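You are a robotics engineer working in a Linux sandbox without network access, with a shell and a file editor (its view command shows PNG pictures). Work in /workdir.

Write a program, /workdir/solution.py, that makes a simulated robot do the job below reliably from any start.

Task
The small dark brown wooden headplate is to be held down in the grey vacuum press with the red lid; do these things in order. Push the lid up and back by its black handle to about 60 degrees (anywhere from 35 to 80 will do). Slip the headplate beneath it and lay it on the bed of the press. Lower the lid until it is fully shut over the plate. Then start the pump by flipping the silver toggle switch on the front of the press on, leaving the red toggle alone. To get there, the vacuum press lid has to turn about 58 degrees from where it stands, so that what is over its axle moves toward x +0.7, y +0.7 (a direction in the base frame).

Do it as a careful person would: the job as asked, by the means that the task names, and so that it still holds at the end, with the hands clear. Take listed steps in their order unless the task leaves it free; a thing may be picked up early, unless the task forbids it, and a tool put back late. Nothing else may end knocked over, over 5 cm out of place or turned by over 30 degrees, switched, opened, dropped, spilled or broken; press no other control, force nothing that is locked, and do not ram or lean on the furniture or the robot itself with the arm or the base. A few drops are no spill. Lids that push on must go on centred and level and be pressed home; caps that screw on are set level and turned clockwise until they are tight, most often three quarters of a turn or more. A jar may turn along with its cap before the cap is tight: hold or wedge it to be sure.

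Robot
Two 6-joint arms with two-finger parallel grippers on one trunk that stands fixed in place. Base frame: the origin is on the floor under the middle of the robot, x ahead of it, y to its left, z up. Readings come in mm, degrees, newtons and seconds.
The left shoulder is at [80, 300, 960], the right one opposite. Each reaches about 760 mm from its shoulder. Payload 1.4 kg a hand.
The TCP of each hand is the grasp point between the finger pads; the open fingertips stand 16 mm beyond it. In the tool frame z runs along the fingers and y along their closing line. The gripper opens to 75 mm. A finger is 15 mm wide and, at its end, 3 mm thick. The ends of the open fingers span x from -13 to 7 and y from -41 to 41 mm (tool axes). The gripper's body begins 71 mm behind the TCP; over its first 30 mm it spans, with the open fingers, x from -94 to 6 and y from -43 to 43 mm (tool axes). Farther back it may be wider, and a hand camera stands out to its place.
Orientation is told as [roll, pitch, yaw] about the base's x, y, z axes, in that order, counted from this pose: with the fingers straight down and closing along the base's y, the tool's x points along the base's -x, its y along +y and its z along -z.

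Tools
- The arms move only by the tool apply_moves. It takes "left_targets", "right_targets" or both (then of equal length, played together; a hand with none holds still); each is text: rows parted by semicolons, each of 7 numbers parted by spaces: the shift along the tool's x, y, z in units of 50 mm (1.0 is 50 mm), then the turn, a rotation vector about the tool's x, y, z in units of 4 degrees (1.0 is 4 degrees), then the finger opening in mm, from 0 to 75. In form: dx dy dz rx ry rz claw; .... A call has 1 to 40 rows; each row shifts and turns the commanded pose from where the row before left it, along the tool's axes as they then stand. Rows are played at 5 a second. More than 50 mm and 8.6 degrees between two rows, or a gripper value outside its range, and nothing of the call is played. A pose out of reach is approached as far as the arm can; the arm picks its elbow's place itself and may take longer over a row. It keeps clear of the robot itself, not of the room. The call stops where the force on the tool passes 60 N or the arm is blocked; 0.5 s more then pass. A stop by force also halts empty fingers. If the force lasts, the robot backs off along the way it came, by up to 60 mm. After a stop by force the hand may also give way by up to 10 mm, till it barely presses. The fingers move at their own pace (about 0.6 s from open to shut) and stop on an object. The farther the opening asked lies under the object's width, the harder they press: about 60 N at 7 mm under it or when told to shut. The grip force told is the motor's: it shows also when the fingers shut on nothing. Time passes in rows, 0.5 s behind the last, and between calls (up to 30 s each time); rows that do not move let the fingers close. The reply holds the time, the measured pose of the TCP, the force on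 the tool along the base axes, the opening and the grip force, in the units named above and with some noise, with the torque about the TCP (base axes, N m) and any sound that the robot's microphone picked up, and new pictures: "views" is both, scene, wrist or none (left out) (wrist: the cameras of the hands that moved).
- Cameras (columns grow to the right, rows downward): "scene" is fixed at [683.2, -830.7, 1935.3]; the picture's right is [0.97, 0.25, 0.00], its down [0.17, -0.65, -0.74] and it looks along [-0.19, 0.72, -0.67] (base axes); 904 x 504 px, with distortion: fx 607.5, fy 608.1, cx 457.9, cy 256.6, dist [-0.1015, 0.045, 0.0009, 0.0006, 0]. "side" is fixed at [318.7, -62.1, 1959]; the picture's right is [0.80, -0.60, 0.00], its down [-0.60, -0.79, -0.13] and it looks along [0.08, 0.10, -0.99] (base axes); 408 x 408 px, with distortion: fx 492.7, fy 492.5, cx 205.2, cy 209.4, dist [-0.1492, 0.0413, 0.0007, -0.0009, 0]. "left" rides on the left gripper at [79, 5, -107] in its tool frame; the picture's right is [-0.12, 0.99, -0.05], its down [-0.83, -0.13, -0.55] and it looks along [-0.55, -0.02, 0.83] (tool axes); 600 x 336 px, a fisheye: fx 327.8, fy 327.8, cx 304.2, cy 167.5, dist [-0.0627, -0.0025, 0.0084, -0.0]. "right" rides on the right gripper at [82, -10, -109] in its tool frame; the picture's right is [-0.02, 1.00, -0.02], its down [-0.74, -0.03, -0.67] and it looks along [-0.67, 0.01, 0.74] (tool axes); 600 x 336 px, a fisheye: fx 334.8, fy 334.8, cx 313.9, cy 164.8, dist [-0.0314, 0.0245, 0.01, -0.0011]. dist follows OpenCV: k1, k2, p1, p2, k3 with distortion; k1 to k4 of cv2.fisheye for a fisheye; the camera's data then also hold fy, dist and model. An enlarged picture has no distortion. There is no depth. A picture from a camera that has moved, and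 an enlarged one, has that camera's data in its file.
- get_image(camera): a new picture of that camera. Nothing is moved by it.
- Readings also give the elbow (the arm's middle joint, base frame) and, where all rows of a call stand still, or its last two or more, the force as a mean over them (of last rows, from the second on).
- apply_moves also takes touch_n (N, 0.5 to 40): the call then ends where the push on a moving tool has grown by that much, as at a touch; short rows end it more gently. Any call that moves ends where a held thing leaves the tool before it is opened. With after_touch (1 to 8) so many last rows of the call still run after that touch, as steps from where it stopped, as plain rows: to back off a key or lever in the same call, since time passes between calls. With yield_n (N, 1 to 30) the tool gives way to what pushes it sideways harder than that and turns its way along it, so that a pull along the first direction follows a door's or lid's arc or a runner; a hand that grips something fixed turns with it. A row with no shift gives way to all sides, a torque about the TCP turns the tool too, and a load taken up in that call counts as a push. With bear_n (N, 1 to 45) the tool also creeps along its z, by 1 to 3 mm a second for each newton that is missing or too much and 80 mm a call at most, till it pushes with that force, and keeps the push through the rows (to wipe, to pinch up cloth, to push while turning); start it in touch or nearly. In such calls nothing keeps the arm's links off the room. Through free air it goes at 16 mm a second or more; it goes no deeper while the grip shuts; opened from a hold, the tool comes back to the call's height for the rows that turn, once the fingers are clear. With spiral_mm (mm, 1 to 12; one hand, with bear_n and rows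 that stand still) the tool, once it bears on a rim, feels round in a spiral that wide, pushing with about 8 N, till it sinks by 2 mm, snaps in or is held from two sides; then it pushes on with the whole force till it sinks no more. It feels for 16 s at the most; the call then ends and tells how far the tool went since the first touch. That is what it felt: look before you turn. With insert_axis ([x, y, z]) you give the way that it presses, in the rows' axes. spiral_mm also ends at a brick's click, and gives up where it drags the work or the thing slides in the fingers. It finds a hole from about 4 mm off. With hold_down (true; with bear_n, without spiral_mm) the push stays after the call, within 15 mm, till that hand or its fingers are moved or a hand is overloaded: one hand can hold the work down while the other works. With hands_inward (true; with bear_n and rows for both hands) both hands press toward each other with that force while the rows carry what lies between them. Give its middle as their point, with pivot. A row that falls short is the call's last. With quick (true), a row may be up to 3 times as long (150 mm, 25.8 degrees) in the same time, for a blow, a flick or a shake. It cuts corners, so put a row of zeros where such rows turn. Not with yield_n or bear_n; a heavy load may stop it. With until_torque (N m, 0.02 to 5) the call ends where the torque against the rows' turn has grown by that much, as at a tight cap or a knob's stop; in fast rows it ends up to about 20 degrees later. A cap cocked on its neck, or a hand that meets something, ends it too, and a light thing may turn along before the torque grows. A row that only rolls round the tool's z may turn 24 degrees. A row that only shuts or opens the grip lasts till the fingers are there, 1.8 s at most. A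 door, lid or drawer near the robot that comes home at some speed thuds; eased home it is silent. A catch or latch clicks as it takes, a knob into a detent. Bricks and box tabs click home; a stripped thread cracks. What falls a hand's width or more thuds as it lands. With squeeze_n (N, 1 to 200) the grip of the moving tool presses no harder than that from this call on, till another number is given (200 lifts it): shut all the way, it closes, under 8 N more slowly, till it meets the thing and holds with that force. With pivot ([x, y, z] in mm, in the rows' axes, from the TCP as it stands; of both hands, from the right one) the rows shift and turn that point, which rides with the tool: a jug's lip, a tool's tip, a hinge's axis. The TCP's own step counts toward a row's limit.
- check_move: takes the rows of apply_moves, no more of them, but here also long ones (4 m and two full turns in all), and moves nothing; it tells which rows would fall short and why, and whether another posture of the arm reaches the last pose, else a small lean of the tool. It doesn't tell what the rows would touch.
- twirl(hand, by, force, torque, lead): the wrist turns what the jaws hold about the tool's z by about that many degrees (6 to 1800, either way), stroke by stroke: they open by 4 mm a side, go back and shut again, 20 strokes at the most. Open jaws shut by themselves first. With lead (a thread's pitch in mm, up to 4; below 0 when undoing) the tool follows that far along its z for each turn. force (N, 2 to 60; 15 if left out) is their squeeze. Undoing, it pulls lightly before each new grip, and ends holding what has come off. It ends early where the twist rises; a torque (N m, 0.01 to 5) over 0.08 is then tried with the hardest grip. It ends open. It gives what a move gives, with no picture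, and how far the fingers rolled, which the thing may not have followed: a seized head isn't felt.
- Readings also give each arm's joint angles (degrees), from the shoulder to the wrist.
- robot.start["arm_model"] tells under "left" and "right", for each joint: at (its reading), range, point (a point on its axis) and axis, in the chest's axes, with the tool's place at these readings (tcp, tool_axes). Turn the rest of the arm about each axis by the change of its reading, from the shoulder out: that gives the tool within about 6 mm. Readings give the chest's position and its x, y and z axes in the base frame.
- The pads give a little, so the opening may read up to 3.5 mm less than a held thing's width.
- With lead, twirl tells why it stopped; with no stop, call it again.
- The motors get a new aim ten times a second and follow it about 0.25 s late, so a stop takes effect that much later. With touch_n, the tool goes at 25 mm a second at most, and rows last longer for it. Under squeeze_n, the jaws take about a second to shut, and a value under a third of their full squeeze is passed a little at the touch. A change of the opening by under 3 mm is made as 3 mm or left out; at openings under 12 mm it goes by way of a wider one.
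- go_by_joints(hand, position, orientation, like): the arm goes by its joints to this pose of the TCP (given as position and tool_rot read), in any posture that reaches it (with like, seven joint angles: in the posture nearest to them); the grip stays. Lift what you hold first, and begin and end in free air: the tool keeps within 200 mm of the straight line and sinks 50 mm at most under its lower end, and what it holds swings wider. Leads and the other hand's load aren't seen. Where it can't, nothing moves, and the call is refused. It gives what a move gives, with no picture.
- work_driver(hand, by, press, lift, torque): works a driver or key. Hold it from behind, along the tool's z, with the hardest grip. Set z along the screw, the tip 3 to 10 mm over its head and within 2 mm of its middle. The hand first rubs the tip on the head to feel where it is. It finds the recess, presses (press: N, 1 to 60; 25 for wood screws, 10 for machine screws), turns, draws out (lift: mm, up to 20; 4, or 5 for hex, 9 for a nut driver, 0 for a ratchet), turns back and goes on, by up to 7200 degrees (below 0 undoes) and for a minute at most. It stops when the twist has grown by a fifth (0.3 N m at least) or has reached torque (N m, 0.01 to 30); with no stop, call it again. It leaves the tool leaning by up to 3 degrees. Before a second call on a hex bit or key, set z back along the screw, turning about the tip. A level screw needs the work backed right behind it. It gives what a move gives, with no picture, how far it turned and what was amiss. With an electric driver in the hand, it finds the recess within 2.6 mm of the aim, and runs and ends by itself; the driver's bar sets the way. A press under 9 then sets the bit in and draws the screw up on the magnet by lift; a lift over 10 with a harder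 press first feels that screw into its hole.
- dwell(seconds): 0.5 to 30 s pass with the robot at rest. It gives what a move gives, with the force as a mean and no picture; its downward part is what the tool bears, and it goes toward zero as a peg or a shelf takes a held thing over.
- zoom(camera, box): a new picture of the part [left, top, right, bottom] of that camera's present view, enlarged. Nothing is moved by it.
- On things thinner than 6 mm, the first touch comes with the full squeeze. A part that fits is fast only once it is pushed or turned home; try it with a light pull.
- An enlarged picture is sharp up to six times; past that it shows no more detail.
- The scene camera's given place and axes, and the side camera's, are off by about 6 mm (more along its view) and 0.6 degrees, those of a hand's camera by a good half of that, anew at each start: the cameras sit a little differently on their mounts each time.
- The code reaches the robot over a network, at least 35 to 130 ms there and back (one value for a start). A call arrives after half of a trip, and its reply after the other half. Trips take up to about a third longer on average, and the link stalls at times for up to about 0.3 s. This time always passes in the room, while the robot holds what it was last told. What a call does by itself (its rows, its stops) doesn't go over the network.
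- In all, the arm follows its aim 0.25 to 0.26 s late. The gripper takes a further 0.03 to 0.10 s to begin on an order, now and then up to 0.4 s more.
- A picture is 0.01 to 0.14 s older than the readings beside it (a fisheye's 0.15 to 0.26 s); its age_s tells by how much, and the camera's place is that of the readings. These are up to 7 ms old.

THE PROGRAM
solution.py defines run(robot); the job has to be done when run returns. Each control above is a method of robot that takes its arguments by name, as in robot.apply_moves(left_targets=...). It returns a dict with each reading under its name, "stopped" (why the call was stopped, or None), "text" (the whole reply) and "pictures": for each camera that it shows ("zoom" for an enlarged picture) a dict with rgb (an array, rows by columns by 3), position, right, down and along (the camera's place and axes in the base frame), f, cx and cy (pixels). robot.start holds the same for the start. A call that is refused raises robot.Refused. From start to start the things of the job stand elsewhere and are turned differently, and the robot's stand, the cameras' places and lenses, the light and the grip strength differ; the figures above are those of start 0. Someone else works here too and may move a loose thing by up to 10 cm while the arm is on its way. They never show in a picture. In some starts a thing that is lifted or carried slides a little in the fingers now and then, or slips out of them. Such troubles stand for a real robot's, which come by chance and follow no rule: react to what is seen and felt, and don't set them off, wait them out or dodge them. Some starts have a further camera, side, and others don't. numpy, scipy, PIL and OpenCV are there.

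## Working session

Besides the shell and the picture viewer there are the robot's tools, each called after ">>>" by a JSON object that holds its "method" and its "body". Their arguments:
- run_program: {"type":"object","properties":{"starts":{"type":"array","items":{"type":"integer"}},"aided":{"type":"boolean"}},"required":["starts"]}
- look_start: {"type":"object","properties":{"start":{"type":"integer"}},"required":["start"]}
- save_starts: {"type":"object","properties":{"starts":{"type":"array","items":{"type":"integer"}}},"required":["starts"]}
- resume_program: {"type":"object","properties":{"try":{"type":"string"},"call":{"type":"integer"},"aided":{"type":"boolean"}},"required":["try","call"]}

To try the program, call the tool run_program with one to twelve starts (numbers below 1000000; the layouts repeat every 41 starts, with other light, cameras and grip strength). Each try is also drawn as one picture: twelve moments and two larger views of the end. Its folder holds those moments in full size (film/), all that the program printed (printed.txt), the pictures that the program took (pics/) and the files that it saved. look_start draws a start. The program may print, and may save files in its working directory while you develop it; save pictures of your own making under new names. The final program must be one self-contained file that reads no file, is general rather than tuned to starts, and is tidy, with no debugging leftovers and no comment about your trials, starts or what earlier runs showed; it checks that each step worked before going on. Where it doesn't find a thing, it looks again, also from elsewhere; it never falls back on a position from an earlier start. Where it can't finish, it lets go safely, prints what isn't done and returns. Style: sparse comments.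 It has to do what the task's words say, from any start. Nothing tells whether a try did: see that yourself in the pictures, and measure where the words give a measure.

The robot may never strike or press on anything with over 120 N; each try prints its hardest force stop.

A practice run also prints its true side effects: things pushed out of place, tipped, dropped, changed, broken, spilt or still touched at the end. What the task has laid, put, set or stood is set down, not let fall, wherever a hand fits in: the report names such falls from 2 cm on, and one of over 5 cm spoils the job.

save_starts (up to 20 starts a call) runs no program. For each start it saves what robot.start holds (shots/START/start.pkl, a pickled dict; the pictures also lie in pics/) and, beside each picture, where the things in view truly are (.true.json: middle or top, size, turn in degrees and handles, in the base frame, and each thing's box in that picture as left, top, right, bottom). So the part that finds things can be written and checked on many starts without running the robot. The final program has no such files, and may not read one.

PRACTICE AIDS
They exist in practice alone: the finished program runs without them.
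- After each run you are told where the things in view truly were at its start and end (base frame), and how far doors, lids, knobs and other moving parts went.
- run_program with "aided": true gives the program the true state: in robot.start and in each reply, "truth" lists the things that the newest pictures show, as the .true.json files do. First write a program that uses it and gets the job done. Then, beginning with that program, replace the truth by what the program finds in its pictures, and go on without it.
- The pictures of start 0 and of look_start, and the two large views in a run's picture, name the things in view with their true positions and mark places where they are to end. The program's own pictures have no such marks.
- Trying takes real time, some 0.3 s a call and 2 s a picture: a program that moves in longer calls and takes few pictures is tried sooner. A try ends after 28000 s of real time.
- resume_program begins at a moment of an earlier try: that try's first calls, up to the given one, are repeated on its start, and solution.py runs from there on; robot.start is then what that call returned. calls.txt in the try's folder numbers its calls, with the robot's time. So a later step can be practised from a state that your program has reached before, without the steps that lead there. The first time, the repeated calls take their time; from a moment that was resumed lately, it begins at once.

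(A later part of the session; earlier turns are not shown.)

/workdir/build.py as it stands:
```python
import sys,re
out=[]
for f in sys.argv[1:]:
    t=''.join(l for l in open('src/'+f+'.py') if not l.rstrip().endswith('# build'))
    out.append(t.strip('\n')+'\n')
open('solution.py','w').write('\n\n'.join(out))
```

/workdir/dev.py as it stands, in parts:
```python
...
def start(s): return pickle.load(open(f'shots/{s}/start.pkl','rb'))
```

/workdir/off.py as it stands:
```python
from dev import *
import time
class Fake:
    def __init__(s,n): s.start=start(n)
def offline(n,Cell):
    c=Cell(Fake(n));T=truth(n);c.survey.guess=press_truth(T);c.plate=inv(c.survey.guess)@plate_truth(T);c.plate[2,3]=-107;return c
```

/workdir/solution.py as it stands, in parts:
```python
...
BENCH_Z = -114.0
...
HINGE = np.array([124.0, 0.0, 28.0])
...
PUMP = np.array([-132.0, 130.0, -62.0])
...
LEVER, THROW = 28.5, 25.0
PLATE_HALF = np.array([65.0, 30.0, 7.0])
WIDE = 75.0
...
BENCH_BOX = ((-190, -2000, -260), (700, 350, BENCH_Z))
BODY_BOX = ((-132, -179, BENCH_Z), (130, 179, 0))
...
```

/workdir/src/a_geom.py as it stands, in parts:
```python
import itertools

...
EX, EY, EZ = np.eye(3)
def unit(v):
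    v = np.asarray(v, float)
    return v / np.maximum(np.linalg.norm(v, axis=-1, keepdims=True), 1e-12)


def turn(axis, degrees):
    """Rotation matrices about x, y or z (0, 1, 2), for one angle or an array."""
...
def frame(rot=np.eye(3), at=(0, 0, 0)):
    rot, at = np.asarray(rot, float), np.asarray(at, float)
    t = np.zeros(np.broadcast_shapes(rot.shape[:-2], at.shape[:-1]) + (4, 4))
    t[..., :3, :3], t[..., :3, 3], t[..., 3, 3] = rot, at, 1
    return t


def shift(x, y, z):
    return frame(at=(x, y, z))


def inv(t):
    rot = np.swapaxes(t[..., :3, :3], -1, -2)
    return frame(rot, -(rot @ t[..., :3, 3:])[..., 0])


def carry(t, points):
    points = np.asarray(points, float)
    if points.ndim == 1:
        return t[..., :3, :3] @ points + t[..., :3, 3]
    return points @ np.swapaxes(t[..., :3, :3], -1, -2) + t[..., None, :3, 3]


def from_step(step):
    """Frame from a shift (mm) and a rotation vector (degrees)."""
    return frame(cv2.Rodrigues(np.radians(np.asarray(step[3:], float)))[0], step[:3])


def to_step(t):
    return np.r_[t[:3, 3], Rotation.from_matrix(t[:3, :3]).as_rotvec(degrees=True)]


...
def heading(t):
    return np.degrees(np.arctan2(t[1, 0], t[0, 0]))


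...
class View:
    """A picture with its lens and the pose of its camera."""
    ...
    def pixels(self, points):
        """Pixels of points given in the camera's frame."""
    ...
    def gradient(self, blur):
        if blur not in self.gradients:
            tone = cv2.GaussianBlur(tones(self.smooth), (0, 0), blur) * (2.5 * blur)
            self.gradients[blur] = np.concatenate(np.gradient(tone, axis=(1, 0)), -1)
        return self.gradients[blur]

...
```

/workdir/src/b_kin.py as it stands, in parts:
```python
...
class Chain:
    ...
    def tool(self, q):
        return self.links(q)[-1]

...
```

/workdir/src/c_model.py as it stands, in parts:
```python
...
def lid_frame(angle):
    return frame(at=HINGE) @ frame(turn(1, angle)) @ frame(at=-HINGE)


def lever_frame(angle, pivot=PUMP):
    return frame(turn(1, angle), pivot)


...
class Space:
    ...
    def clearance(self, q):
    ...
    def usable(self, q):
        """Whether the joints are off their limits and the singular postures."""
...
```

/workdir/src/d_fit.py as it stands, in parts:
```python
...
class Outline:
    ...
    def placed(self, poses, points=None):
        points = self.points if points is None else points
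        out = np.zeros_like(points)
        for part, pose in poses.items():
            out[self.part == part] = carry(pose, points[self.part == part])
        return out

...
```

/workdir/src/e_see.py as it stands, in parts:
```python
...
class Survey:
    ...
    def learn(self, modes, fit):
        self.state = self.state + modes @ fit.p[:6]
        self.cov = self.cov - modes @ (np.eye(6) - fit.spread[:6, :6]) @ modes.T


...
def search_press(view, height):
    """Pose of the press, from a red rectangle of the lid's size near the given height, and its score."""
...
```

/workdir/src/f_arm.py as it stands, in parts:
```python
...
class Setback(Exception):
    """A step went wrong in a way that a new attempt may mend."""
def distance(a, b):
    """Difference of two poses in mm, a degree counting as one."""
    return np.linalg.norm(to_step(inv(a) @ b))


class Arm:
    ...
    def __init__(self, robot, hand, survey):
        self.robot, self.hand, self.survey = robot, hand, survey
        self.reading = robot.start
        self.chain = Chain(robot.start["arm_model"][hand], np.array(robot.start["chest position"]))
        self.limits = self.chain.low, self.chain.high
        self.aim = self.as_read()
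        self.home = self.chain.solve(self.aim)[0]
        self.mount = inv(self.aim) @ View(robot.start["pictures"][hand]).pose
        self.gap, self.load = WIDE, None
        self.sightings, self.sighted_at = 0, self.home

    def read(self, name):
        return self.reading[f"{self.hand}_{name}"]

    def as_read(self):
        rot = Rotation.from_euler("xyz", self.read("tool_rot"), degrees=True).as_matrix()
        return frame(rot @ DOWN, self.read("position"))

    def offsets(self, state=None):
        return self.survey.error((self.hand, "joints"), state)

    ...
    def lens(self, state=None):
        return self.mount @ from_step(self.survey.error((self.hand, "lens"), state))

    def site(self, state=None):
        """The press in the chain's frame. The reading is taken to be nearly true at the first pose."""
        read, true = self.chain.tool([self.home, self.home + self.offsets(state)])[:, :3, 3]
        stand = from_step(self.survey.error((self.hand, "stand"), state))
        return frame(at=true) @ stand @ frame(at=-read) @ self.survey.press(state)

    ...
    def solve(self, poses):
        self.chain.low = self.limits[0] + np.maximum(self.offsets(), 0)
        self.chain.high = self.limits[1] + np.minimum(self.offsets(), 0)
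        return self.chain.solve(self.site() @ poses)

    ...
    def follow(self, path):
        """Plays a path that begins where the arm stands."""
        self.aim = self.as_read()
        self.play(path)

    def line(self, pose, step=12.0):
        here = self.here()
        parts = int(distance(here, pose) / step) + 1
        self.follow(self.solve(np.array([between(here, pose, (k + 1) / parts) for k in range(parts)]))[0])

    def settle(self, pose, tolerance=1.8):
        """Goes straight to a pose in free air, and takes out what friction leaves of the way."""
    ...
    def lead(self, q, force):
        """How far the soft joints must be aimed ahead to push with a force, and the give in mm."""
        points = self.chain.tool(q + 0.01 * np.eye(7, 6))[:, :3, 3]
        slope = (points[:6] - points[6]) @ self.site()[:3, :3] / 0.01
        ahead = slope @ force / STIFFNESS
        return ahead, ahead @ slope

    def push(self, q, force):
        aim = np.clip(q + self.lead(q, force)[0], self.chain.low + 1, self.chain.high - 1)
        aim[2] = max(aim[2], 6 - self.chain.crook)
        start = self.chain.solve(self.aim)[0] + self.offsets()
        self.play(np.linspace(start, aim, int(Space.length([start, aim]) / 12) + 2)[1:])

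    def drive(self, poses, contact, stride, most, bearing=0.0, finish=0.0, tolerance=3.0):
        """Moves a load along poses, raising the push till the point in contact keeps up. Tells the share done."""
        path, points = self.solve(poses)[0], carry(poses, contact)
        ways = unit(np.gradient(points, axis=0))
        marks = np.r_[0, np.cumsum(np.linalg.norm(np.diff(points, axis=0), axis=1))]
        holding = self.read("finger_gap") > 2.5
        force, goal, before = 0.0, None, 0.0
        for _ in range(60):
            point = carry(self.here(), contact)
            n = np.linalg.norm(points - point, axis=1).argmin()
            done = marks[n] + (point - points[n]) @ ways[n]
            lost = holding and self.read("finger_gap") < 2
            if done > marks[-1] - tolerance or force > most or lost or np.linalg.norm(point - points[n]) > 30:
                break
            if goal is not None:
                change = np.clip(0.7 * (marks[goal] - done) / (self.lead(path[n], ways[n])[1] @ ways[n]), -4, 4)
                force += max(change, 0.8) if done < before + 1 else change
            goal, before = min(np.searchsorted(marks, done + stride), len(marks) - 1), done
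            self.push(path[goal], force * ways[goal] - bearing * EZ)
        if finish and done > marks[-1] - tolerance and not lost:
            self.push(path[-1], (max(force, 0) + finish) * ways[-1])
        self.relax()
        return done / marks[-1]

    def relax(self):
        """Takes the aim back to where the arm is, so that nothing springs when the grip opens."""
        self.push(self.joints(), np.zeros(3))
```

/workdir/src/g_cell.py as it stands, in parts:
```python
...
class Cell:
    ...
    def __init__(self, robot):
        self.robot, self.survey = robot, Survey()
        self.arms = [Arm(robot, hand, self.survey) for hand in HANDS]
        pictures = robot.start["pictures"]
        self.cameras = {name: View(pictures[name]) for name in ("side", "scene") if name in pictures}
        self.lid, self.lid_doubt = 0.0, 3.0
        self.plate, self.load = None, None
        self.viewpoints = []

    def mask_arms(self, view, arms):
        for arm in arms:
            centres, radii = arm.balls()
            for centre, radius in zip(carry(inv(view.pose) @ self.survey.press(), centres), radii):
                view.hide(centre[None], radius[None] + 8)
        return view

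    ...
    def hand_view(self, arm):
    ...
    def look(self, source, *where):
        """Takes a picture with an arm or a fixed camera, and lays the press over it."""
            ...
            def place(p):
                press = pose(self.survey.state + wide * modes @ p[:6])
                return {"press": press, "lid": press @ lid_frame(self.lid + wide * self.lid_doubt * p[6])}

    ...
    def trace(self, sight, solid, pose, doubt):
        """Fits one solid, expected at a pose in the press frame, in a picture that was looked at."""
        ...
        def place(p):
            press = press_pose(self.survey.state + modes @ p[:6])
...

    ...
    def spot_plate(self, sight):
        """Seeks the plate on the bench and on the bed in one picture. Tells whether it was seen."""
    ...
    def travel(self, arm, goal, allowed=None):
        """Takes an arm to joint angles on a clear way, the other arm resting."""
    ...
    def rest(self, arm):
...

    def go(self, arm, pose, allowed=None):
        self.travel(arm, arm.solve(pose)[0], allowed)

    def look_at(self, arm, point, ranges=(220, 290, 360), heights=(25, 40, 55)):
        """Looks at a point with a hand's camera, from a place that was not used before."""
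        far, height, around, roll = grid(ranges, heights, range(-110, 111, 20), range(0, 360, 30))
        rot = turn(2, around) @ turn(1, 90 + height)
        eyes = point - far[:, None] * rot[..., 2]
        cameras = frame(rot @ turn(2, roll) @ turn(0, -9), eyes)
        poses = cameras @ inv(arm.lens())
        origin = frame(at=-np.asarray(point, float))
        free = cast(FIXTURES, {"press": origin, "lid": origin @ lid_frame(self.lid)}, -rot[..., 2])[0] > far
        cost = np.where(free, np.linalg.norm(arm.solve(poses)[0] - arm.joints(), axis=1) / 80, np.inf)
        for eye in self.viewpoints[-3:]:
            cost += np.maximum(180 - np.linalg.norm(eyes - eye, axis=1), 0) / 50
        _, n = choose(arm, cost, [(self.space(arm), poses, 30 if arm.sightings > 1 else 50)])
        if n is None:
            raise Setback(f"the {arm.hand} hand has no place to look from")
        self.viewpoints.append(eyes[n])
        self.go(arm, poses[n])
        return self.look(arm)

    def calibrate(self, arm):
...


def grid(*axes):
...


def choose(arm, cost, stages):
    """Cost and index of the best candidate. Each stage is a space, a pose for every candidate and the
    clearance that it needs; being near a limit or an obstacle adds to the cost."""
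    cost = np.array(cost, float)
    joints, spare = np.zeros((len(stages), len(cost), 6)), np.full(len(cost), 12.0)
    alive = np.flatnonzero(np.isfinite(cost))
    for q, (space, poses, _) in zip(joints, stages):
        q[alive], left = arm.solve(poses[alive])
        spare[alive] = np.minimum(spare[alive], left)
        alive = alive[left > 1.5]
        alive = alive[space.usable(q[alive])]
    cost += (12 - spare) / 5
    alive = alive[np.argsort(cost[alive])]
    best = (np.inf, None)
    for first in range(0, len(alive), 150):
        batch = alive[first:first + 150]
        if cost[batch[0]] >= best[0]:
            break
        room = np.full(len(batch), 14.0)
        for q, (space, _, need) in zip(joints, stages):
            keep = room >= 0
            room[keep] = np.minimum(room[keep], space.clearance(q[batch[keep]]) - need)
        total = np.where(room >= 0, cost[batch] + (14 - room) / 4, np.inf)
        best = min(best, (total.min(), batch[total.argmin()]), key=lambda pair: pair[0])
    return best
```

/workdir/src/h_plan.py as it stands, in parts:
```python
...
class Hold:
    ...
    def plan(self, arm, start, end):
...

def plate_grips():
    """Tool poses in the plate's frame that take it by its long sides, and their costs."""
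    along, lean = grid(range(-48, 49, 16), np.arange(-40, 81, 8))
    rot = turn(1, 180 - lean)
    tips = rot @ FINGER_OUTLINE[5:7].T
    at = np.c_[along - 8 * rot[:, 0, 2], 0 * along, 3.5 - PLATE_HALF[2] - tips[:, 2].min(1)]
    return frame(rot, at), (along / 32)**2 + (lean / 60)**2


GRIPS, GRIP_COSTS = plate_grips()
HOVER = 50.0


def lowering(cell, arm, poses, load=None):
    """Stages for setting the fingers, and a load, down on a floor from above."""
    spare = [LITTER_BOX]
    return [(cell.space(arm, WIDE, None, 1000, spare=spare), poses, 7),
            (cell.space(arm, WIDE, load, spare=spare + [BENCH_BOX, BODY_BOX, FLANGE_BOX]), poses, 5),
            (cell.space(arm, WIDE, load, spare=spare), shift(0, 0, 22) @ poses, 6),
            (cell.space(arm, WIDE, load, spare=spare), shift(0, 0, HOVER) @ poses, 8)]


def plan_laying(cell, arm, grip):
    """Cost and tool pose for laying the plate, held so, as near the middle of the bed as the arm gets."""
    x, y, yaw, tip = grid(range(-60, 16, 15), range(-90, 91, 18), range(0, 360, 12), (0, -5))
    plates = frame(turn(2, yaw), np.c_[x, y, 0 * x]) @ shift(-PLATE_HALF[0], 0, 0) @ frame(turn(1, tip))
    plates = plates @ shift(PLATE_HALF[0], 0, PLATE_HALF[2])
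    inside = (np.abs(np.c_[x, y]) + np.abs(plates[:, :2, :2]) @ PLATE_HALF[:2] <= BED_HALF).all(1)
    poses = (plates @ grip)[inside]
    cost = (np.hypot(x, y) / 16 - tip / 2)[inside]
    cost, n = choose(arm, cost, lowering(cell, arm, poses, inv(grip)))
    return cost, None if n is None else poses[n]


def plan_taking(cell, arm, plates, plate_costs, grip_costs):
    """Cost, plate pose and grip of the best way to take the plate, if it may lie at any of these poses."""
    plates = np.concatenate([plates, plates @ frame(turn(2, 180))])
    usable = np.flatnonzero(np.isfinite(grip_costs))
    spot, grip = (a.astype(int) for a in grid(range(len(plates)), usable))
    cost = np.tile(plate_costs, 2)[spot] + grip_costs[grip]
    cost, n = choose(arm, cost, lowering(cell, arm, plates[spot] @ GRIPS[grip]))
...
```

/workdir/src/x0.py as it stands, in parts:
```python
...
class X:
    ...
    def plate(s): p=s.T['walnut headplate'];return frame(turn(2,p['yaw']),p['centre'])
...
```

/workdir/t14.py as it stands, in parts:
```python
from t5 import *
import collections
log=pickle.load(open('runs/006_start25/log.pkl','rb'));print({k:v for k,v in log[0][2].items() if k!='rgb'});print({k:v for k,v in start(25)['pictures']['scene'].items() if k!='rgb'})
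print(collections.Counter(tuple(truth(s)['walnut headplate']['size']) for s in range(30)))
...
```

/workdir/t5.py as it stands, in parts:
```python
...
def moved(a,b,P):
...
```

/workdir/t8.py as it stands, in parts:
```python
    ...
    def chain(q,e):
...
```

```bash
cd /workdir && python - <<'E'
t=open('src/g_cell.py').read()
a=t.index('def choose(')
t=t[:a]+'''def rate(arm, cost, stages, only_best=False):
    """Costs of candidates. Each stage is a space, a pose for every candidate and the clearance that
    it needs. Being near a limit or an obstacle adds to the cost; what can't be done costs infinity."""
    joints, spare = np.zeros((len(stages), len(cost), 6)), np.full(len(cost), 12.0)
    alive = np.flatnonzero(np.isfinite(cost))
    for q, (space, poses, _) in zip(joints, stages):
        q[alive], left = arm.solve(poses[alive])
        spare[alive] = np.minimum(spare[alive], left)
        alive = alive[left > 1.5]
        alive = alive[space.usable(q[alive])]
    cost, total = cost + (12 - spare) / 5, np.full(len(cost), np.inf)
    alive = alive[np.argsort(cost[alive])]
    for first in range(0, len(alive), 150):
        batch = alive[first:first + 150]
        if only_best and cost[batch[0]] >= total.min():
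            break
        room = np.full(len(batch), 14.0)
        for q, (space, _, need) in zip(joints, stages):
            keep = room >= 0
            room[keep] = np.minimum(room[keep], space.clearance(q[batch[keep]]) - need)
        total[batch] = np.where(room >= 0, cost[batch] + (14 - room) / 4, np.inf)
    return total


def choose(arm, cost, stages):
    """Cost and index of the best candidate; the index is None if there is none."""
    total = rate(arm, cost, stages, True)
    return (total.min(), total.argmin()) if np.isfinite(total).any() else (np.inf, None)
'''
t=t.replace("        self.plate, self.load = None, None\n","        self.plate = None\n")
open('src/g_cell.py','w').write(t)
t=open('src/h_plan.py').read()
a=t.index('def plate_grips')
t=t[:a]+'''def plate_grips():
    """Tool poses in the plate's frame that take it by its long sides, and their costs."""
    end, along, lean = grid((0, 180), range(-48, 49, 16), range(-40, 73, 8))
    rot = turn(1, 180 - lean)
    tips = rot @ FINGER_OUTLINE[5:7].T
    at = np.c_[along - 8 * rot[:, 0, 2], 0 * along, 3.5 - PLATE_HALF[2] - tips[:, 2].min(1)]
    return frame(turn(2, end)) @ frame(rot, at), (along / 32)**2 + (lean / 60)**2


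GRIPS, GRIP_COSTS = plate_grips()
HOVER = shift(0, 0, 44)
Move = collections.namedtuple("Move", "cost arm grip goal sliding")


def lowering(cell, arm, poses, load=None):
    """Stages for setting the fingers, and a load, down on a floor from above."""
    spare = [LITTER_BOX]
    return [(cell.space(arm, WIDE, None, 1000, spare=spare), poses, 7),
            (cell.space(arm, WIDE, load, spare=spare + [BENCH_BOX] + [BODY_BOX] * (load is not None)), poses, 5),
            (cell.space(arm, WIDE, load, spare=spare), shift(0, 0, 22) @ poses, 6),
            (cell.space(arm, WIDE, load, spare=spare), HOVER @ poses, 8)]


def plan_laying(cell, arm, grip):
    """Cost and tool pose for laying the plate, held so, as near the middle of the bed as the arm gets."""
    x, y, yaw, tip = grid(range(-60, 13, 12), range(-90, 91, 18), range(0, 360, 10), (0, -6, 6))
    plates = frame(turn(2, yaw) @ turn(1, tip), np.c_[x, y, 0 * x])
    reach = np.abs(plates[:, :3, :3]) @ PLATE_HALF
    plates[:, 2, 3] = reach[:, 2]
    poses = plates @ grip
    keep = (np.abs(np.c_[x, y]) + reach[:, :2] <= BED_HALF).all(1) & (poses[:, 0, 2] > -0.1)
    poses, cost = poses[keep], (np.hypot(x, y) / 16 + np.abs(tip) / 2)[keep]
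    cost, n = choose(arm, cost, lowering(cell, arm, poses, inv(grip)))
    return cost, None if n is None else poses[n]


def taking_costs(cell, arm, plates, grip_costs):
    """Table of what each grip costs with the plate at each pose."""
    costs = np.full((len(plates), len(GRIPS)), np.inf)
    tried = np.isfinite(grip_costs)
    poses = (plates[:, None] @ GRIPS[tried]).reshape(-1, 4, 4)
    rated = rate(arm, np.tile(grip_costs[tried], len(plates)), lowering(cell, arm, poses))
    costs[:, tried] = rated.reshape(len(plates), tried.sum())
    return costs


def bench_spots(plate, turns):
    """Poses on the bench, on the plate's side of the press, to which it could be moved."""
    x, y, yaw = grid(range(-150, 101, 25), range(236, 321, 14), turns)
    rot = turn(2, yaw + heading(plate))
    reach = np.abs(rot) @ PLATE_HALF
    fits = (x - reach[:, 0] > -195) & (y + reach[:, 1] < 360) & (y - reach[:, 1] > 204)
    return frame(rot, np.c_[x, y * np.sign(plate[1, 3]), 0 * x + BENCH_Z + PLATE_HALF[2]])[fits]


def plan_sliding(cell, arm, goal):
    """Cost and tool pose, in the plate's frame, for sliding the plate to goal under the shut fingertips."""
    along, yaw, pitch, roll = grid((-40, -20, 0, 20, 40), range(-120, 121, 10), range(25, 91, 8), range(0, 360, 30))
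    rot = turn(2, yaw) @ turn(1, 90 + pitch) @ turn(2, roll)
    tips = carry(frame(rot), [(x, y, 15.5) for x in (-5.5, 7) for y in (-2, 2)])
    lowest = tips[np.arange(len(tips)), tips[..., 2].argmin(1)]
    poses = frame(rot, carry(cell.plate, np.c_[along, 0 * along, 0 * along + PLATE_HALF[2]]) - lowest)
    space = cell.space(arm, 0, slack=14, spare=[LITTER_BOX])
    way = goal[:3, 3] - cell.plate[:3, 3]
    stages = [(space, up @ frame(at=share * way) @ poses, 14) for share in (0, 0.5, 1) for up in (np.eye(4), HOVER)]
    cost, n = choose(arm, np.abs(along) / 30 + np.abs(pitch - 55) / 30, stages)
    return cost, None if n is None else inv(cell.plate) @ poses[n]


def plan_plate(cell):
    """The next move: onto the bed (no goal), or first to a place on the bench from where that can be done."""
    laying, taking, moves = {}, {}, []
    for arm in cell.arms:
        laying[arm] = np.tile([plan_laying(cell, arm, grip)[0] for grip in GRIPS[:len(GRIPS) // 2]], 2)
        taking[arm] = taking_costs(cell, arm, cell.plate[None], GRIP_COSTS)[0]
        total = taking[arm] + laying[arm]
        moves.append(Move(total.min(), arm, GRIPS[total.argmin()], None, False))

    def onward(spots):
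        costs = [taking_costs(cell, arm, spots, GRIP_COSTS + laying[arm]).min(1) for arm in cell.arms]
        return np.min(costs, 0) + np.linalg.norm(spots[:, :3, 3] - cell.plate[:3, 3], axis=1) / 150

    if min(move.cost for move in moves) > 11:
        spots = bench_spots(cell.plate, range(-105, 106, 15))
        later = onward(spots)
        spots, later = spots[np.argsort(later)[:60]], np.sort(later)[:60]
        for arm in cell.arms:
            total = taking_costs(cell, arm, spots, taking[arm]) + later[:, None]
            spot, grip = np.unravel_index(total.argmin(), total.shape)
            moves.append(Move(total.min() + 6, arm, GRIPS[grip], spots[spot], False))
    if min(move.cost for move in moves) > 17:
        spots = bench_spots(cell.plate, [0])
        nearer = np.min([taking_costs(cell, arm, spots, GRIP_COSTS).min(1) for arm in cell.arms], 0) + 14
        later = np.minimum(onward(spots), nearer)
        later[np.linalg.norm(spots[:, :3, 3] - cell.plate[:3, 3], axis=1) < 25] = np.inf
        for spot, arm in itertools.product(np.argsort(later)[:3], cell.arms):
            cost, pose = plan_sliding(cell, arm, spots[spot])
            moves.append(Move(cost + later[spot] + 11, arm, pose, spots[spot], True))
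    best = min(moves, key=lambda move: move.cost)
    return best if np.isfinite(best.cost) else None
'''
open('src/h_plan.py','w').write(t)
t=open('src/a_geom.py').read().replace('import itertools','import collections\nimport itertools');open('src/a_geom.py','w').write(t)
t=open('src/f_arm.py').read()
a=t.index('    def drive(');b=t.index('    def relax')
t=t[:a]+'''    def drive(self, poses, contact, stride, most, pushes=None, bearing=0.0, finish=0.0):
        """Moves a load along poses, raising the push till the point in contact keeps up. Tells the share done."""
        path, points = self.solve(poses)[0], carry(poses, contact)
        ways = unit(np.gradient(points, axis=0))
        pushes = ways if pushes is None else pushes
        marks = np.r_[0, np.cumsum(np.linalg.norm(np.diff(points, axis=0), axis=1))]
        holding = self.read("finger_gap") > 2.5
        force, goal, before = 0.0, None, 0.0
        for _ in range(60):
            point = carry(self.here(), contact)
            n = np.linalg.norm(points - point, axis=1).argmin()
            done = marks[n] + (point - points[n]) @ ways[n]
            if force > most or np.linalg.norm(point - points[n]) > 25 or (holding and self.read("finger_gap") < 2):
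                break
            if done > marks[-1] - (6 if finish else 2.5):
                if finish:
                    self.push(path[-1], (max(force, 0) + finish) * pushes[-1])
                break
            if goal is not None:
                give = max(self.lead(path[n], pushes[n])[1] @ ways[n], 1.0)
                change = np.clip(0.7 * (marks[goal] - done) / give, -4, 4)
                force += max(change, 0.8) if done < before + 1 else change
            goal, before = min(np.searchsorted(marks, done + stride), len(marks) - 1), done
            self.push(path[goal], force * pushes[goal] - bearing * EZ)
        self.relax()
        return done / marks[-1]

'''+t[b:]
open('src/f_arm.py','w').write(t)
E
cat > src/i_job.py <<'E'
from h_plan import *  # build

OPEN_AIM, OPEN_LEAST, SHUT = 58, 36.0, 1.2


class Unfinished(Exception):
    """The job can't be taken any further."""


class Job(Cell):
    def attempts(self, count, step, failure):
        """Repeats a step, which tells whether its end is reached, and backs off after each setback."""
        for _ in range(count):
            try:
                if step():
                    return
            except Setback as setback:
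                print(f"Trying again: {setback}.")
                self.back_off()
        raise Unfinished(failure)

    def back_off(self):
        for arm in self.arms:
            try:
                if arm.way_out is not None:
                    arm.relax()
                    if arm.load is None and arm.gap == 0 and arm.read("finger_gap") > 2:
                        arm.grip(min(arm.read("finger_gap") + 14, WIDE))
                    arm.withdraw()
            except Setback:
                continue

    def find_press(self):
        views = list(self.cameras.values())
        for attempt in range(3):
            self.survey.guess = np.eye(4)
            height = self.arms[0].chain.base[2]
            score, pose = max((search_press(self.mask_arms(view, self.arms), height) for view in views),
                              key=lambda found: found[0])
            if score > 30:
                self.survey.guess = pose
                self.survey_lid()
                return
            for arm in self.arms:
                arm.line(shift(-40, 0, 80) @ arm.here())
            views = [View(self.robot.get_image(camera=name)["pictures"][name]) for name in self.cameras]
        raise Unfinished("the press was not found")

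    def survey_lid(self):
        for camera in self.cameras:
            self.look(camera, (0, 0, self.lid), 280)

    def raise_hands(self):
        for arm in self.arms:
            here, space = arm.here(), self.space(arm)
            ways = np.array([(x, y, 70) for x in (0, -30, -70, 30) for y in (0, -40, 40)], float)
            path = arm.solve(frame(at=np.multiply.outer(np.linspace(0.15, 1, 7), ways)) @ here)[0]
            room = np.minimum(space.clearance(path), 35).sum(0) - np.linalg.norm(ways, axis=1) / 4
            arm.follow(path[:, room.argmax()])
        return True

    def best_stroke(self, hold, start, ends):
        for end in ends:
            strokes = [stroke for stroke in (hold(self).plan(arm, start, end) for arm in self.arms) if stroke]
            if strokes:
                return min(strokes, key=lambda stroke: stroke.cost - min(stroke.arm.sightings, 2))
        return None

    def swing(self, hold, ends, start=None, **drive):
        """Swings the lid, or the lever from start, to the first of the ends that is in reach. Gives the arm used."""
        for _ in range(3):
            stroke = self.best_stroke(hold, max(self.lid, 0) if start is None else start, ends)
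            if stroke is None:
                return None
            if stroke.arm.sightings > 1:
                break
            self.calibrate(stroke.arm)
        arm, hold = stroke.arm, stroke.hold
        if arm.gap != WIDE:
            arm.grip(hold.gap)
        self.go(arm, stroke.poses(0) @ frame(at=hold.retreat), gap=hold.gap)
        for back in (1, 0.45):
            arm.settle(stroke.poses(0) @ frame(at=back * hold.retreat), 1 + 2 * back)
            arm.way_out = hold.retreat
            self.look(arm)
            if start is None:
                stroke.angles = (max(self.lid, 0), stroke.angles[1])
        if hold.squeeze:
            arm.settle(stroke.poses(0))
            if not 3 < arm.grip(0, hold.squeeze) < 14:
                raise Setback("the fingers missed their hold")
        else:
            arm.settle(stroke.poses(0) @ frame(at=0.15 * hold.retreat), 1.3)
            arm.line(stroke.poses(0))
        arm.aim = arm.as_read()
        self.lid_doubt = 8.0 if start is None else self.lid_doubt
        poses = stroke.poses(np.linspace(0, 1, 80))
        share = arm.drive(poses, hold.contact, pushes=hold.pushes(poses), **drive)
        if start is None:
            self.lid, self.lid_doubt = stroke.angles[0] + share * (stroke.angles[1] - stroke.angles[0]), 2.0
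        if hold.squeeze:
            arm.grip(hold.gap)
        arm.withdraw()
        return arm

    def swing_lid(self, hold, ends, **drive):
        arm = self.swing(hold, ends, stride=16, most=45, **drive)
        if arm:
            self.look(arm)
            self.survey_lid()
        return arm

    def open_lid(self):
        ends = [end for end in (OPEN_AIM, 55, 52, 49, 46, 44, 42, 40, 38, 37) if end > self.lid + 3.5 * (self.lid > OPEN_LEAST)]
        if self.lid > OPEN_AIM - 6:
            return True
        if self.lid < 18:
            self.swing_lid(HandlePinch, (OPEN_AIM, 36, 32, 28, 24, 21))
            return False
        return not self.swing_lid(HandlePush, ends) and self.lid > OPEN_LEAST

    def shut_lid(self):
        if self.lid < SHUT:
            return True
        if self.lid > 40 or not self.swing_lid(HandlePinch, [0], finish=6):
            self.swing_lid(EdgePress, [min(self.lid - 10, 24)])
        return False

    def find_plate(self):
        """Looks for the plate with the fixed cameras, then with the hands from several places."""
        for arm in self.arms:
            self.rest(arm)
        for camera in self.cameras:
            if self.spot_plate(self.look(camera, (0, 120, -50), 290)):
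                return
        for point in ((-70, 275, -100), (-20, 0, 15), (90, 275, -100), (-70, 275, -100), (0, -275, -100), (-20, 0, 15)):
            for arm in sorted(self.arms, key=lambda arm: np.linalg.norm(carry(arm.site(), point) - arm.chain.base)):
                try:
                    self.calibrate(arm)
                    if self.spot_plate(self.look_at(arm, point)):
                        return
                    break
                except Setback:
                    continue
        raise Unfinished("the headplate was not found")

    def on_bed(self):
        return self.plate[2, 3] > 0

    def load_plate(self):
        for arm in self.arms:
            if arm.load is not None:
                return self.lay(arm, None)
        self.find_plate()
        if self.on_bed():
            return True
        move = plan_plate(self)
        if move is None:
            raise Unfinished("the headplate is out of reach")
        arm = move.arm
        if arm.sightings < 2:
            self.calibrate(arm)
            return False
        planned = self.plate
        self.go(arm, HOVER @ planned @ move.grip, gap=0 if move.sliding else WIDE)
        for height in (HOVER, shift(0, 0, 22)):
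            arm.settle(height @ self.plate @ move.grip, 2.5)
            self.check_plate(self.look(arm), planned)
        pose = self.plate @ move.grip
        arm.way_out = HOVER[:3, 3] @ pose[:3, :3]
        if move.sliding:
            return self.slide(arm, pose, move.goal)
        arm.settle(shift(0, 0, 14) @ pose, 1.5)
        arm.settle(pose)
        if abs(arm.grip(0, 40) - 2 * PLATE_HALF[1]) > 7:
            raise Setback("the fingers missed the headplate")
        arm.load = inv(arm.here()) @ self.plate
        arm.load[1, 3] = 0
        arm.withdraw()
        return self.lay(arm, move.goal)

    def check_plate(self, sight, planned):
        fit, modes, pose = self.trace(sight, PLATE_SOLID, self.plate, np.array([5, 5, 0, 0, 0, 3]))
        if fit.share < 0.5 or fit.found.sum() < 12 or distance(pose, planned) > 18:
            raise Setback("the headplate is not where it was")
        self.survey.learn(modes, fit)
        self.plate = pose

    def slide(self, arm, pose, goal):
        arm.settle(shift(0, 0, 5) @ pose)
        arm.line(pose)
        arm.push(arm.solve(pose)[0], -6 * EZ)
        way = np.multiply.outer(np.linspace(0, 1, 60), goal[:3, 3] - self.plate[:3, 3])
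        arm.drive(frame(at=way) @ pose, 15 * EZ, 20, 14, bearing=6)
        arm.withdraw()
        return False

    def check_load(self, arm):
        """Sees whether the plate is still held, and how it sits in the fingers."""
        view, press_pose = self.hand_view(arm)
        if arm.read("finger_gap") < 2 * PLATE_HALF[1] - 8:
            arm.load = None
            raise Setback("the headplate slipped out of the fingers")
        press, doubt = press_pose(self.survey.state), np.array([5, 0.7, 3, 1.5, 5, 1])
        poses = {"press": press, "lid": press @ lid_frame(self.lid)}
        fit = Fit(view, [PLATE_SOLID], FIXTURES,
                  lambda p: {**poses, "plate": inv(arm.lens()) @ arm.load @ from_step(p * doubt)}, 6)
        if fit.share > 0.5 and fit.found.sum() > 12:
            arm.load = arm.load @ from_step(fit.p * doubt)

    def lay(self, arm, goal):
        """Sets the plate down at a goal on the bench or, with none, on the bed."""
        self.check_load(arm)
        for _ in range(3):
            load = arm.load
            pose = plan_laying(self, arm, inv(load))[1] if goal is None else goal @ inv(load)
            if pose is None:
                goal, pose = self.plate, self.plate @ inv(load)
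            self.go(arm, HOVER @ pose, lambda tools: (tools @ load)[:, 2, 2] > 0.85)
            self.check_load(arm)
            if distance(load, arm.load) < 5:
                break
        arm.settle(HOVER @ pose, 3)
        arm.way_out = HOVER[:3, 3] @ pose[:3, :3]
        arm.settle(shift(0, 0, 10) @ pose, 3)
        arm.line(shift(0, 0, -3) @ pose, 4)
        arm.push(arm.solve(shift(0, 0, -3) @ pose)[0], -2 * EZ)
        self.plate, arm.load = pose @ load, None
        arm.relax()
        arm.grip(WIDE)
        arm.withdraw()
        return False

    def lever_is_up(self, arm):
        for _ in range(3):
            sight = self.look_at(arm, PUMP - 20 * EX, (190, 230), (10, 25))
            down, up = (self.trace(sight, LEVER_SOLID, lever_frame(angle), np.array([0.5, 0.5, 0.5, 0, 2, 0]))[0].share
                        for angle in (-THROW, THROW))
            if abs(up - down) > 0.15:
                return up > down
        return False

    def start_pump(self):
        arm = self.swing(LeverPinch, [THROW], -THROW, stride=6, most=30, finish=2)
        return bool(arm) and self.lever_is_up(arm)

    def leave(self):
        self.back_off()
        for arm in self.arms:
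            self.rest(arm)
        return True


def run(robot):
    job = Job(robot)
    try:
        job.find_press()
        job.attempts(2, job.raise_hands, "the hands are stuck")
        job.attempts(8, job.open_lid, "the lid is not open")
        job.attempts(14, job.load_plate, "the headplate is not on the bed")
        job.attempts(8, job.shut_lid, "the lid is not shut")
        job.attempts(4, job.start_pump, "the pump is not on")
        print("Done: the headplate is in the shut press and the pump is on.")
    except Unfinished as reason:
        print(f"Not done: {reason}.")
    job.attempts(3, job.leave, "")
E
cat > src/z_dbg.py <<'E'
import pickle,time,traceback,sys
np.set_printoptions(precision=1,suppress=True,linewidth=200)
_F=open('dbg.txt','w');_S={'n':0,'calls':0,'clock':0,'T':{},'P':None,'job':None,'pics':[]}
def _log(*a): print('%3d %5.1f'%(_S['calls'],_S['clock']),*a,file=_F,flush=True)
def _truth():
    T=_S['T']
    if not T: return ''
    o=''
    if 'vacuum press lid' in T: o+=' [lid %.1f'%T['vacuum press lid']['now']
    if 'vacuum press pump switch' in T: o+=' sw %.0f'%T['vacuum press pump switch']['now']
    if 'walnut headplate' in T and _S['P'] is not None:
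        p=T['walnut headplate'];L=inv(_S['P'])@frame(turn(2,p['yaw']),p['centre']);o+=' pl %s %.0f'%(L[:3,3],heading(L))
    return o+']'
class _Robot:
    def __init__(s,r):
        s.r=r;s.start=r.start;s.Refused=r.Refused
        if 'truth' in r.start:
            T=_S['T']={t['name']:t for t in r.start['truth']}
            L=T['vacuum press lid'];a=unit(L['axis']);R=np.array([[a[1],a[0],0],[-a[0],a[1],0],[0,0,1]]);_S['P']=frame(R,np.array(L['pivot'])-R@HINGE)
    def __getattr__(s,name):
        def call(**k):
            r=getattr(s.r,name)(**k);_S['calls']+=1;_S['clock']=r.get('clock',_S['clock'])
            _S['T'].update({t['name']:t for t in r.get('truth',[])})
            ex=[l for l in r['text'].split('\n') if l and not l.startswith(('left_','right_','chest','clock','left joints','right joints'))]
            if ex and name in('apply_moves','dwell'): _log('   TEXT',ex)
            if name=='apply_moves':
                h='left' if 'left_targets' in k else 'right'
                if np.linalg.norm(r[h+'_ft_force'])>28: _log('   FORCE',r[h+'_ft_force'])
            return r
        return call
_fit=Fit.__init__
def _fit2(s,view,traced,others,place,count,*a,**k):
    _fit(s,view,traced,others,place,count,*a,**k);kind=traced[0].part
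    who=sys._getframe(1).f_code.co_name
    if who=='search_press' or (kind=='plate' and sys._getframe(2).f_code.co_name=='spot_plate' and s.share<.4): return
    if not hasattr(view,'dbg'):
        _S['n']+=1;view.n=_S['n'];view.dbg=(255*(view.rgb[...,::-1]/255.)**.7).astype(np.uint8).copy()
    _log('   fit',view.n,kind,'%.2f'%s.share,int(s.found.sum()),'|p| %.1f'%np.linalg.norm(s.p))
    if s.outline is not None:
        for p,f in zip(view.pixels(s.outline.placed(place(s.p))),s.found): cv2.circle(view.dbg,tuple((p*16).astype(int)),14,((0,255,0) if kind=='press' else (255,255,0)) if f else (255,0,255),-1,cv2.LINE_AA,4)
    cv2.imwrite('f%03d.jpg'%view.n,view.dbg)
Fit.__init__=_fit2
def _wrap(cls,name,before=None,after=None):
    f=getattr(cls,name,None)
    if f is None: return
    def g(s,*a,**k):
        if before: before(s,*a,**k)
        try: r=f(s,*a,**k)
        except Setback as e:
            if name=='settle' or name=='play': _log('  !!',e,to_step(inv(a[0])@s.here()) if name=='settle' else '')
            raise
        if after: after(s,r,*a,**k)
        return r
    setattr(cls,name,g)
_wrap(Arm,'settle',after=lambda s,r,p,*a,**k:_log('  settle',p[:3,3],'miss',to_step(inv(p)@s.here())))
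_wrap(Arm,'push',after=lambda s,r,q,f:_log('    push',f,'at',s.here()[:3,3],'off',(s.here()-inv(s.site())@s.chain.tool(q))[:3,3],'F',np.array(s.read('ft_force'))@s.site()[:3,:3],s.read('finger_gap'),_truth()))
_wrap(Arm,'grip',after=lambda s,r,*a,**k:_log('  grip',a,r))
_wrap(Cell,'travel',after=lambda s,r,arm,*a,**k:_log('  travel',arm.hand,arm.here()[:3,3],arm.joints().round(),_truth()))
def _b(s,src,*a,**k): _S['was']=src.here() if src in s.arms else None
_wrap(Cell,'look',_b,lambda s,r,src,*a,**k:_log('  look',getattr(src,'hand',src),'lid %.1f/%.1f'%(s.lid,s.lid_doubt),'' if _S['was'] is None else ('jump',(src.here()-_S['was'])[:3,3],src.offsets()),_truth()))
for _n in('spot_plate','check_plate'): _wrap(Job,_n,after=lambda s,r,*a,**k:_log('  plate',r,None if s.plate is None else (s.plate[:3,3],round(heading(s.plate),1).item()),_truth()))
def _b2(s,arm,*a): _S['was']=arm.load
_wrap(Job,'check_load',_b2,lambda s,r,arm,*a:_log('  load',to_step(inv(_S['was'])@arm.load),(arm.here()@arm.load)[:3,3],_truth()))
_wrap(Job,'best_stroke',after=lambda s,r,*a,**k:_log(' stroke',a[0].__name__,r and (r.arm.hand,np.array(r.angles),float(r.along),np.ravel(r.twists),round(float(r.cost),1))))
for _n in('raise_hands','open_lid','load_plate','shut_lid','start_pump','leave','back_off'): _wrap(Job,_n,lambda s,*a,_n=_n:_log(_n.upper(),'cpu %.0f'%time.process_time(),_truth()))
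_pp=plan_plate
def plan_plate(c,*a):
    m=_pp(c,*a);_log(' plan',m and (round(float(m.cost),1),m.arm.hand,m.grip[:3,3],m.grip[:3,2],None if m.goal is None else (m.goal[:3,3],round(heading(m.goal))),m[4:]));return m
_run=run
def run(robot):
    try: _run(_Robot(robot))
    except Exception: traceback.print_exc(file=_F);_F.flush();raise
    _log('END cpu %.0f'%time.process_time())
E
echo 'python build.py a_geom b_kin c_model d_fit e_see f_arm g_cell h_plan i_job $1' > mk; chmod +x mk
python - <<'E'
t=open('/workdir/src/f_arm.py').read()
t=t.replace("self.gap, self.load = WIDE, None","self.gap, self.load, self.way_out = WIDE, None, None")
t+='''
    def withdraw(self):
        """Leaves a place of contact by way_out, a shift in the tool frame."""
        pose, self.way_out = self.here() @ frame(at=self.way_out), None
        self.line(pose)
'''
open('/workdir/src/f_arm.py','w').write(t)
t=open('/workdir/src/g_cell.py').read()
t=t.replace('''    def go(self, arm, pose, allowed=None):
        self.travel(arm, arm.solve(pose)[0], allowed)
''','''    def go(self, arm, pose, allowed=None, gap=None):
        if gap not in (None, arm.gap):
            if gap > arm.gap and self.space(arm, gap).clearance(arm.joints()) < 15:
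                self.rest(arm)
            arm.grip(gap)
        self.travel(arm, arm.solve(pose)[0], allowed)
''').replace("self.go(arm, poses[n])","self.go(arm, poses[n], gap=WIDE)")
open('/workdir/src/g_cell.py','w').write(t)
E
cat > t18.py <<'E'
from off import *
from h_plan import *
LID={4:38,8:40,20:46,23:50,24:50}
for s in map(int,sys.argv[1:]):
    c=offline(s,Cell);o=[s];c.lid=LID.get(s,53)
    for i in range(4):
        t=time.time();m=plan_plate(c)
        if m is None: o+=['NONE'];break
        o+=['|',round(m.cost,1),m.arm.hand[0],'slide' if m.sliding else 'lean %.0f'%np.degrees(np.arccos(-m.grip[2,2])),'t%.1f'%(time.time()-t)]
        if m.goal is None: o+=[(plan_laying(c,m.arm,m.grip)[1]@inv(m.grip))[:3,3].round()];break
        o+=[(m.goal-c.plate)[:2,3].round(),round(heading(inv(c.plate)@m.goal))];c.plate=m.goal
    print(*o,flush=True)
E
./mk z_dbg; export OMP_NUM_THREADS=1; (python t18.py $(seq 0 14) > v/o1 2>&1 & python t18.py $(seq 15 29) > v/o2 2>&1; wait); cat v/o1 v/o2
```

```text
0 | 6.4 l lean 56 t1.7 [-12.  18.   7.]
1 | 17.1 l slide t2.2 [-88.  43.] 0 | 5.4 l lean 64 t1.3 [-12.  18.   7.]
2 | 7.4 l lean 56 t1.9 [-12.  18.   7.]
3 | 2.9 l lean 56 t1.6 [-0.  0.  7.]
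4 | 25.2 l slide t1.2 [-242.    3.] 0 | 25.2 l slide t1.4 [25.  0.] 0 | 25.2 l slide t1.4 [-25.   0.] 0 | 25.2 l slide t1.4 [25.  0.] 0
5 | 8.4 l lean 8 t2.7 [ 9. -4.] -75 | 1.9 l lean 56 t2.2 [-0.  0.  7.]
6 | 18.3 l slide t2.1 [-74.   7.] 0 | 6.8 l lean 56 t1.5 [-12.  18.   7.]
7 | 1.9 r lean 56 t1.4 [-0.  0.  7.]
8 | 25.8 l slide t1.0 [-236.    6.] 0 | 25.7 l slide t1.3 [25.  0.] 0 | 25.1 l slide t1.3 [-25.   0.] 0 | 25.7 l slide t1.3 [25.  0.] 0
9 | 1.9 r lean 56 t1.5 [-0.  0.  7.]
10 | 13.8 r slide t2.4 [-63.  24.] 0 | 1.9 r lean 56 t1.7 [-0.  0.  7.]
11 | 8.4 l lean 40 t2.1 [-0.  8.] 75 | 1.9 r lean 56 t1.5 [-0.  0.  7.]
12 | 3.0 r lean 48 t1.5 [-0.  0.  7.]
13 | 7.4 r lean 64 t1.5 [-0.  0. 14.]
14 | 4.9 r lean 48 t1.3 [-12.   0.   7.]
15 | 2.8 l lean 64 t1.9 [-0.  0.  7.]
16 | 4.0 l lean 40 t1.8 [-12.  18.   7.]
17 | 26.3 r slide t2.4 [-122.    2.] 0 | 8.9 r lean 16 t2.0 [0. 0.] -75 | 1.9 r lean 56 t1.7 [-0.  0.  7.]
18 | 25.7 r slide t2.3 [-125.   11.] 0 | 8.7 l lean 48 t2.1 [25.  0.] 90 | 1.9 r lean 56 t1.5 [-0.  0.  7.]
19 | 10.0 l lean 0 t2.3 [-100.    9.] -30 | 3.3 r lean 64 t1.8 [0. 0. 7.]
20 | 4.8 r lean 64 t1.2 [0. 0. 7.]
21 | 3.2 r lean 48 t1.5 [-0.  0.  7.]
22 | 26.2 l slide t2.2 [-179.    2.] 0 | 8.5 l lean 40 t2.0 [25.  0.] 60 | 1.9 r lean 56 t1.5 [-0.  0.  7.]
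23 | 14.6 l lean 48 t1.4 [-66.  -6.] 0 | 3.4 r lean 56 t1.3 [-0.  0.  7.]
24 | 7.5 l lean 64 t1.2 [-12.  54.   7.]
25 | 8.2 l lean 32 t2.9 [-1. -3.] 45 | 1.9 r lean 56 t2.3 [-0.  0.  7.]
26 | 1.9 r lean 56 t1.4 [-0.  0.  7.]
27 | 8.5 l lean 56 t1.8 [-12.  36.   7.]
28 | 24.6 r slide t1.8 [-212.  -11.] 0 | 8.2 r lean 48 t1.4 [-24.   0.   7.]
29 | 7.6 l lean 56 t1.6 [-0.  0.  7.]
```

>>> {"method": "run_program", "body": {"starts": [12], "aided": true}}

```text
start 12: the program ran to its end; ended at 550 s after 370 calls; force stops 0; side effects: none; picture: runs/009_start12/film.png
truly, at the start (base frame, mm): vacuum press lid middle [609.0, -380.0, 1011.0], turned to -0.0 degrees (shut 0.0, open 95.0); walnut headplate middle [611.0, -99.0, 873.0], turned -178.0 degrees; vacuum press bed top [610.0, -380.0, 980.0], turned -95.0 degrees; vacuum press pump switch middle [475.0, -237.0, 911.0], turned to -0.0 degrees (shut 0.0, open 50.0); vacuum press vent valve middle [468.0, -317.0, 911.0], turned to -0.0 degrees (shut 0.0, open 50.0)
truly, at the end (base frame, mm): vacuum press lid middle [609.0, -380.0, 1011.0], turned to -0.0 degrees (shut 0.0, open 95.0); walnut headplate middle [598.0, -379.0, 987.0], turned 176.0 degrees; vacuum press bed top [610.0, -380.0, 980.0], turned -95.0 degrees; vacuum press pump switch middle [475.0, -237.0, 911.0], turned to 0.0 degrees (shut 0.0, open 50.0); vacuum press vent valve middle [468.0, -317.0, 911.0], turned to -0.0 degrees (shut 0.0, open 50.0)
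truly, parts that move: vacuum press lid turns from 0 (shut) to 95 (open) degrees: -0 at the start, -0 to 58 on the way, -0 at the end; vacuum press pump switch turns from 0 (shut) to 50 (open) degrees: -0 at the start, -0 to 15.5 on the way, 0 at the end; vacuum press vent valve turns from 0 (shut) to 50 (open) degrees: -0 at the start, -0 to -0 on the way, -0 at the end; vacuum press diaphragm slides from 0 (shut) to 20 (open) mm: -0 at the start, -0 to -0 on the way, -0 at the end; branding lever turns from 0 (shut) to 80 (open) degrees: -0 at the start, -0 to -0 on the way, -0 at the end
Trying again: the headplate is not where it was.
Trying again: the right hand is held up.
Trying again: the fingers missed their hold.
Trying again: the right arm was stopped: stopped in row 2 (right hand): the arm was blocked (hand on something outside); the commanded pose is now the measured one.
Not done: the pump is not on.
```

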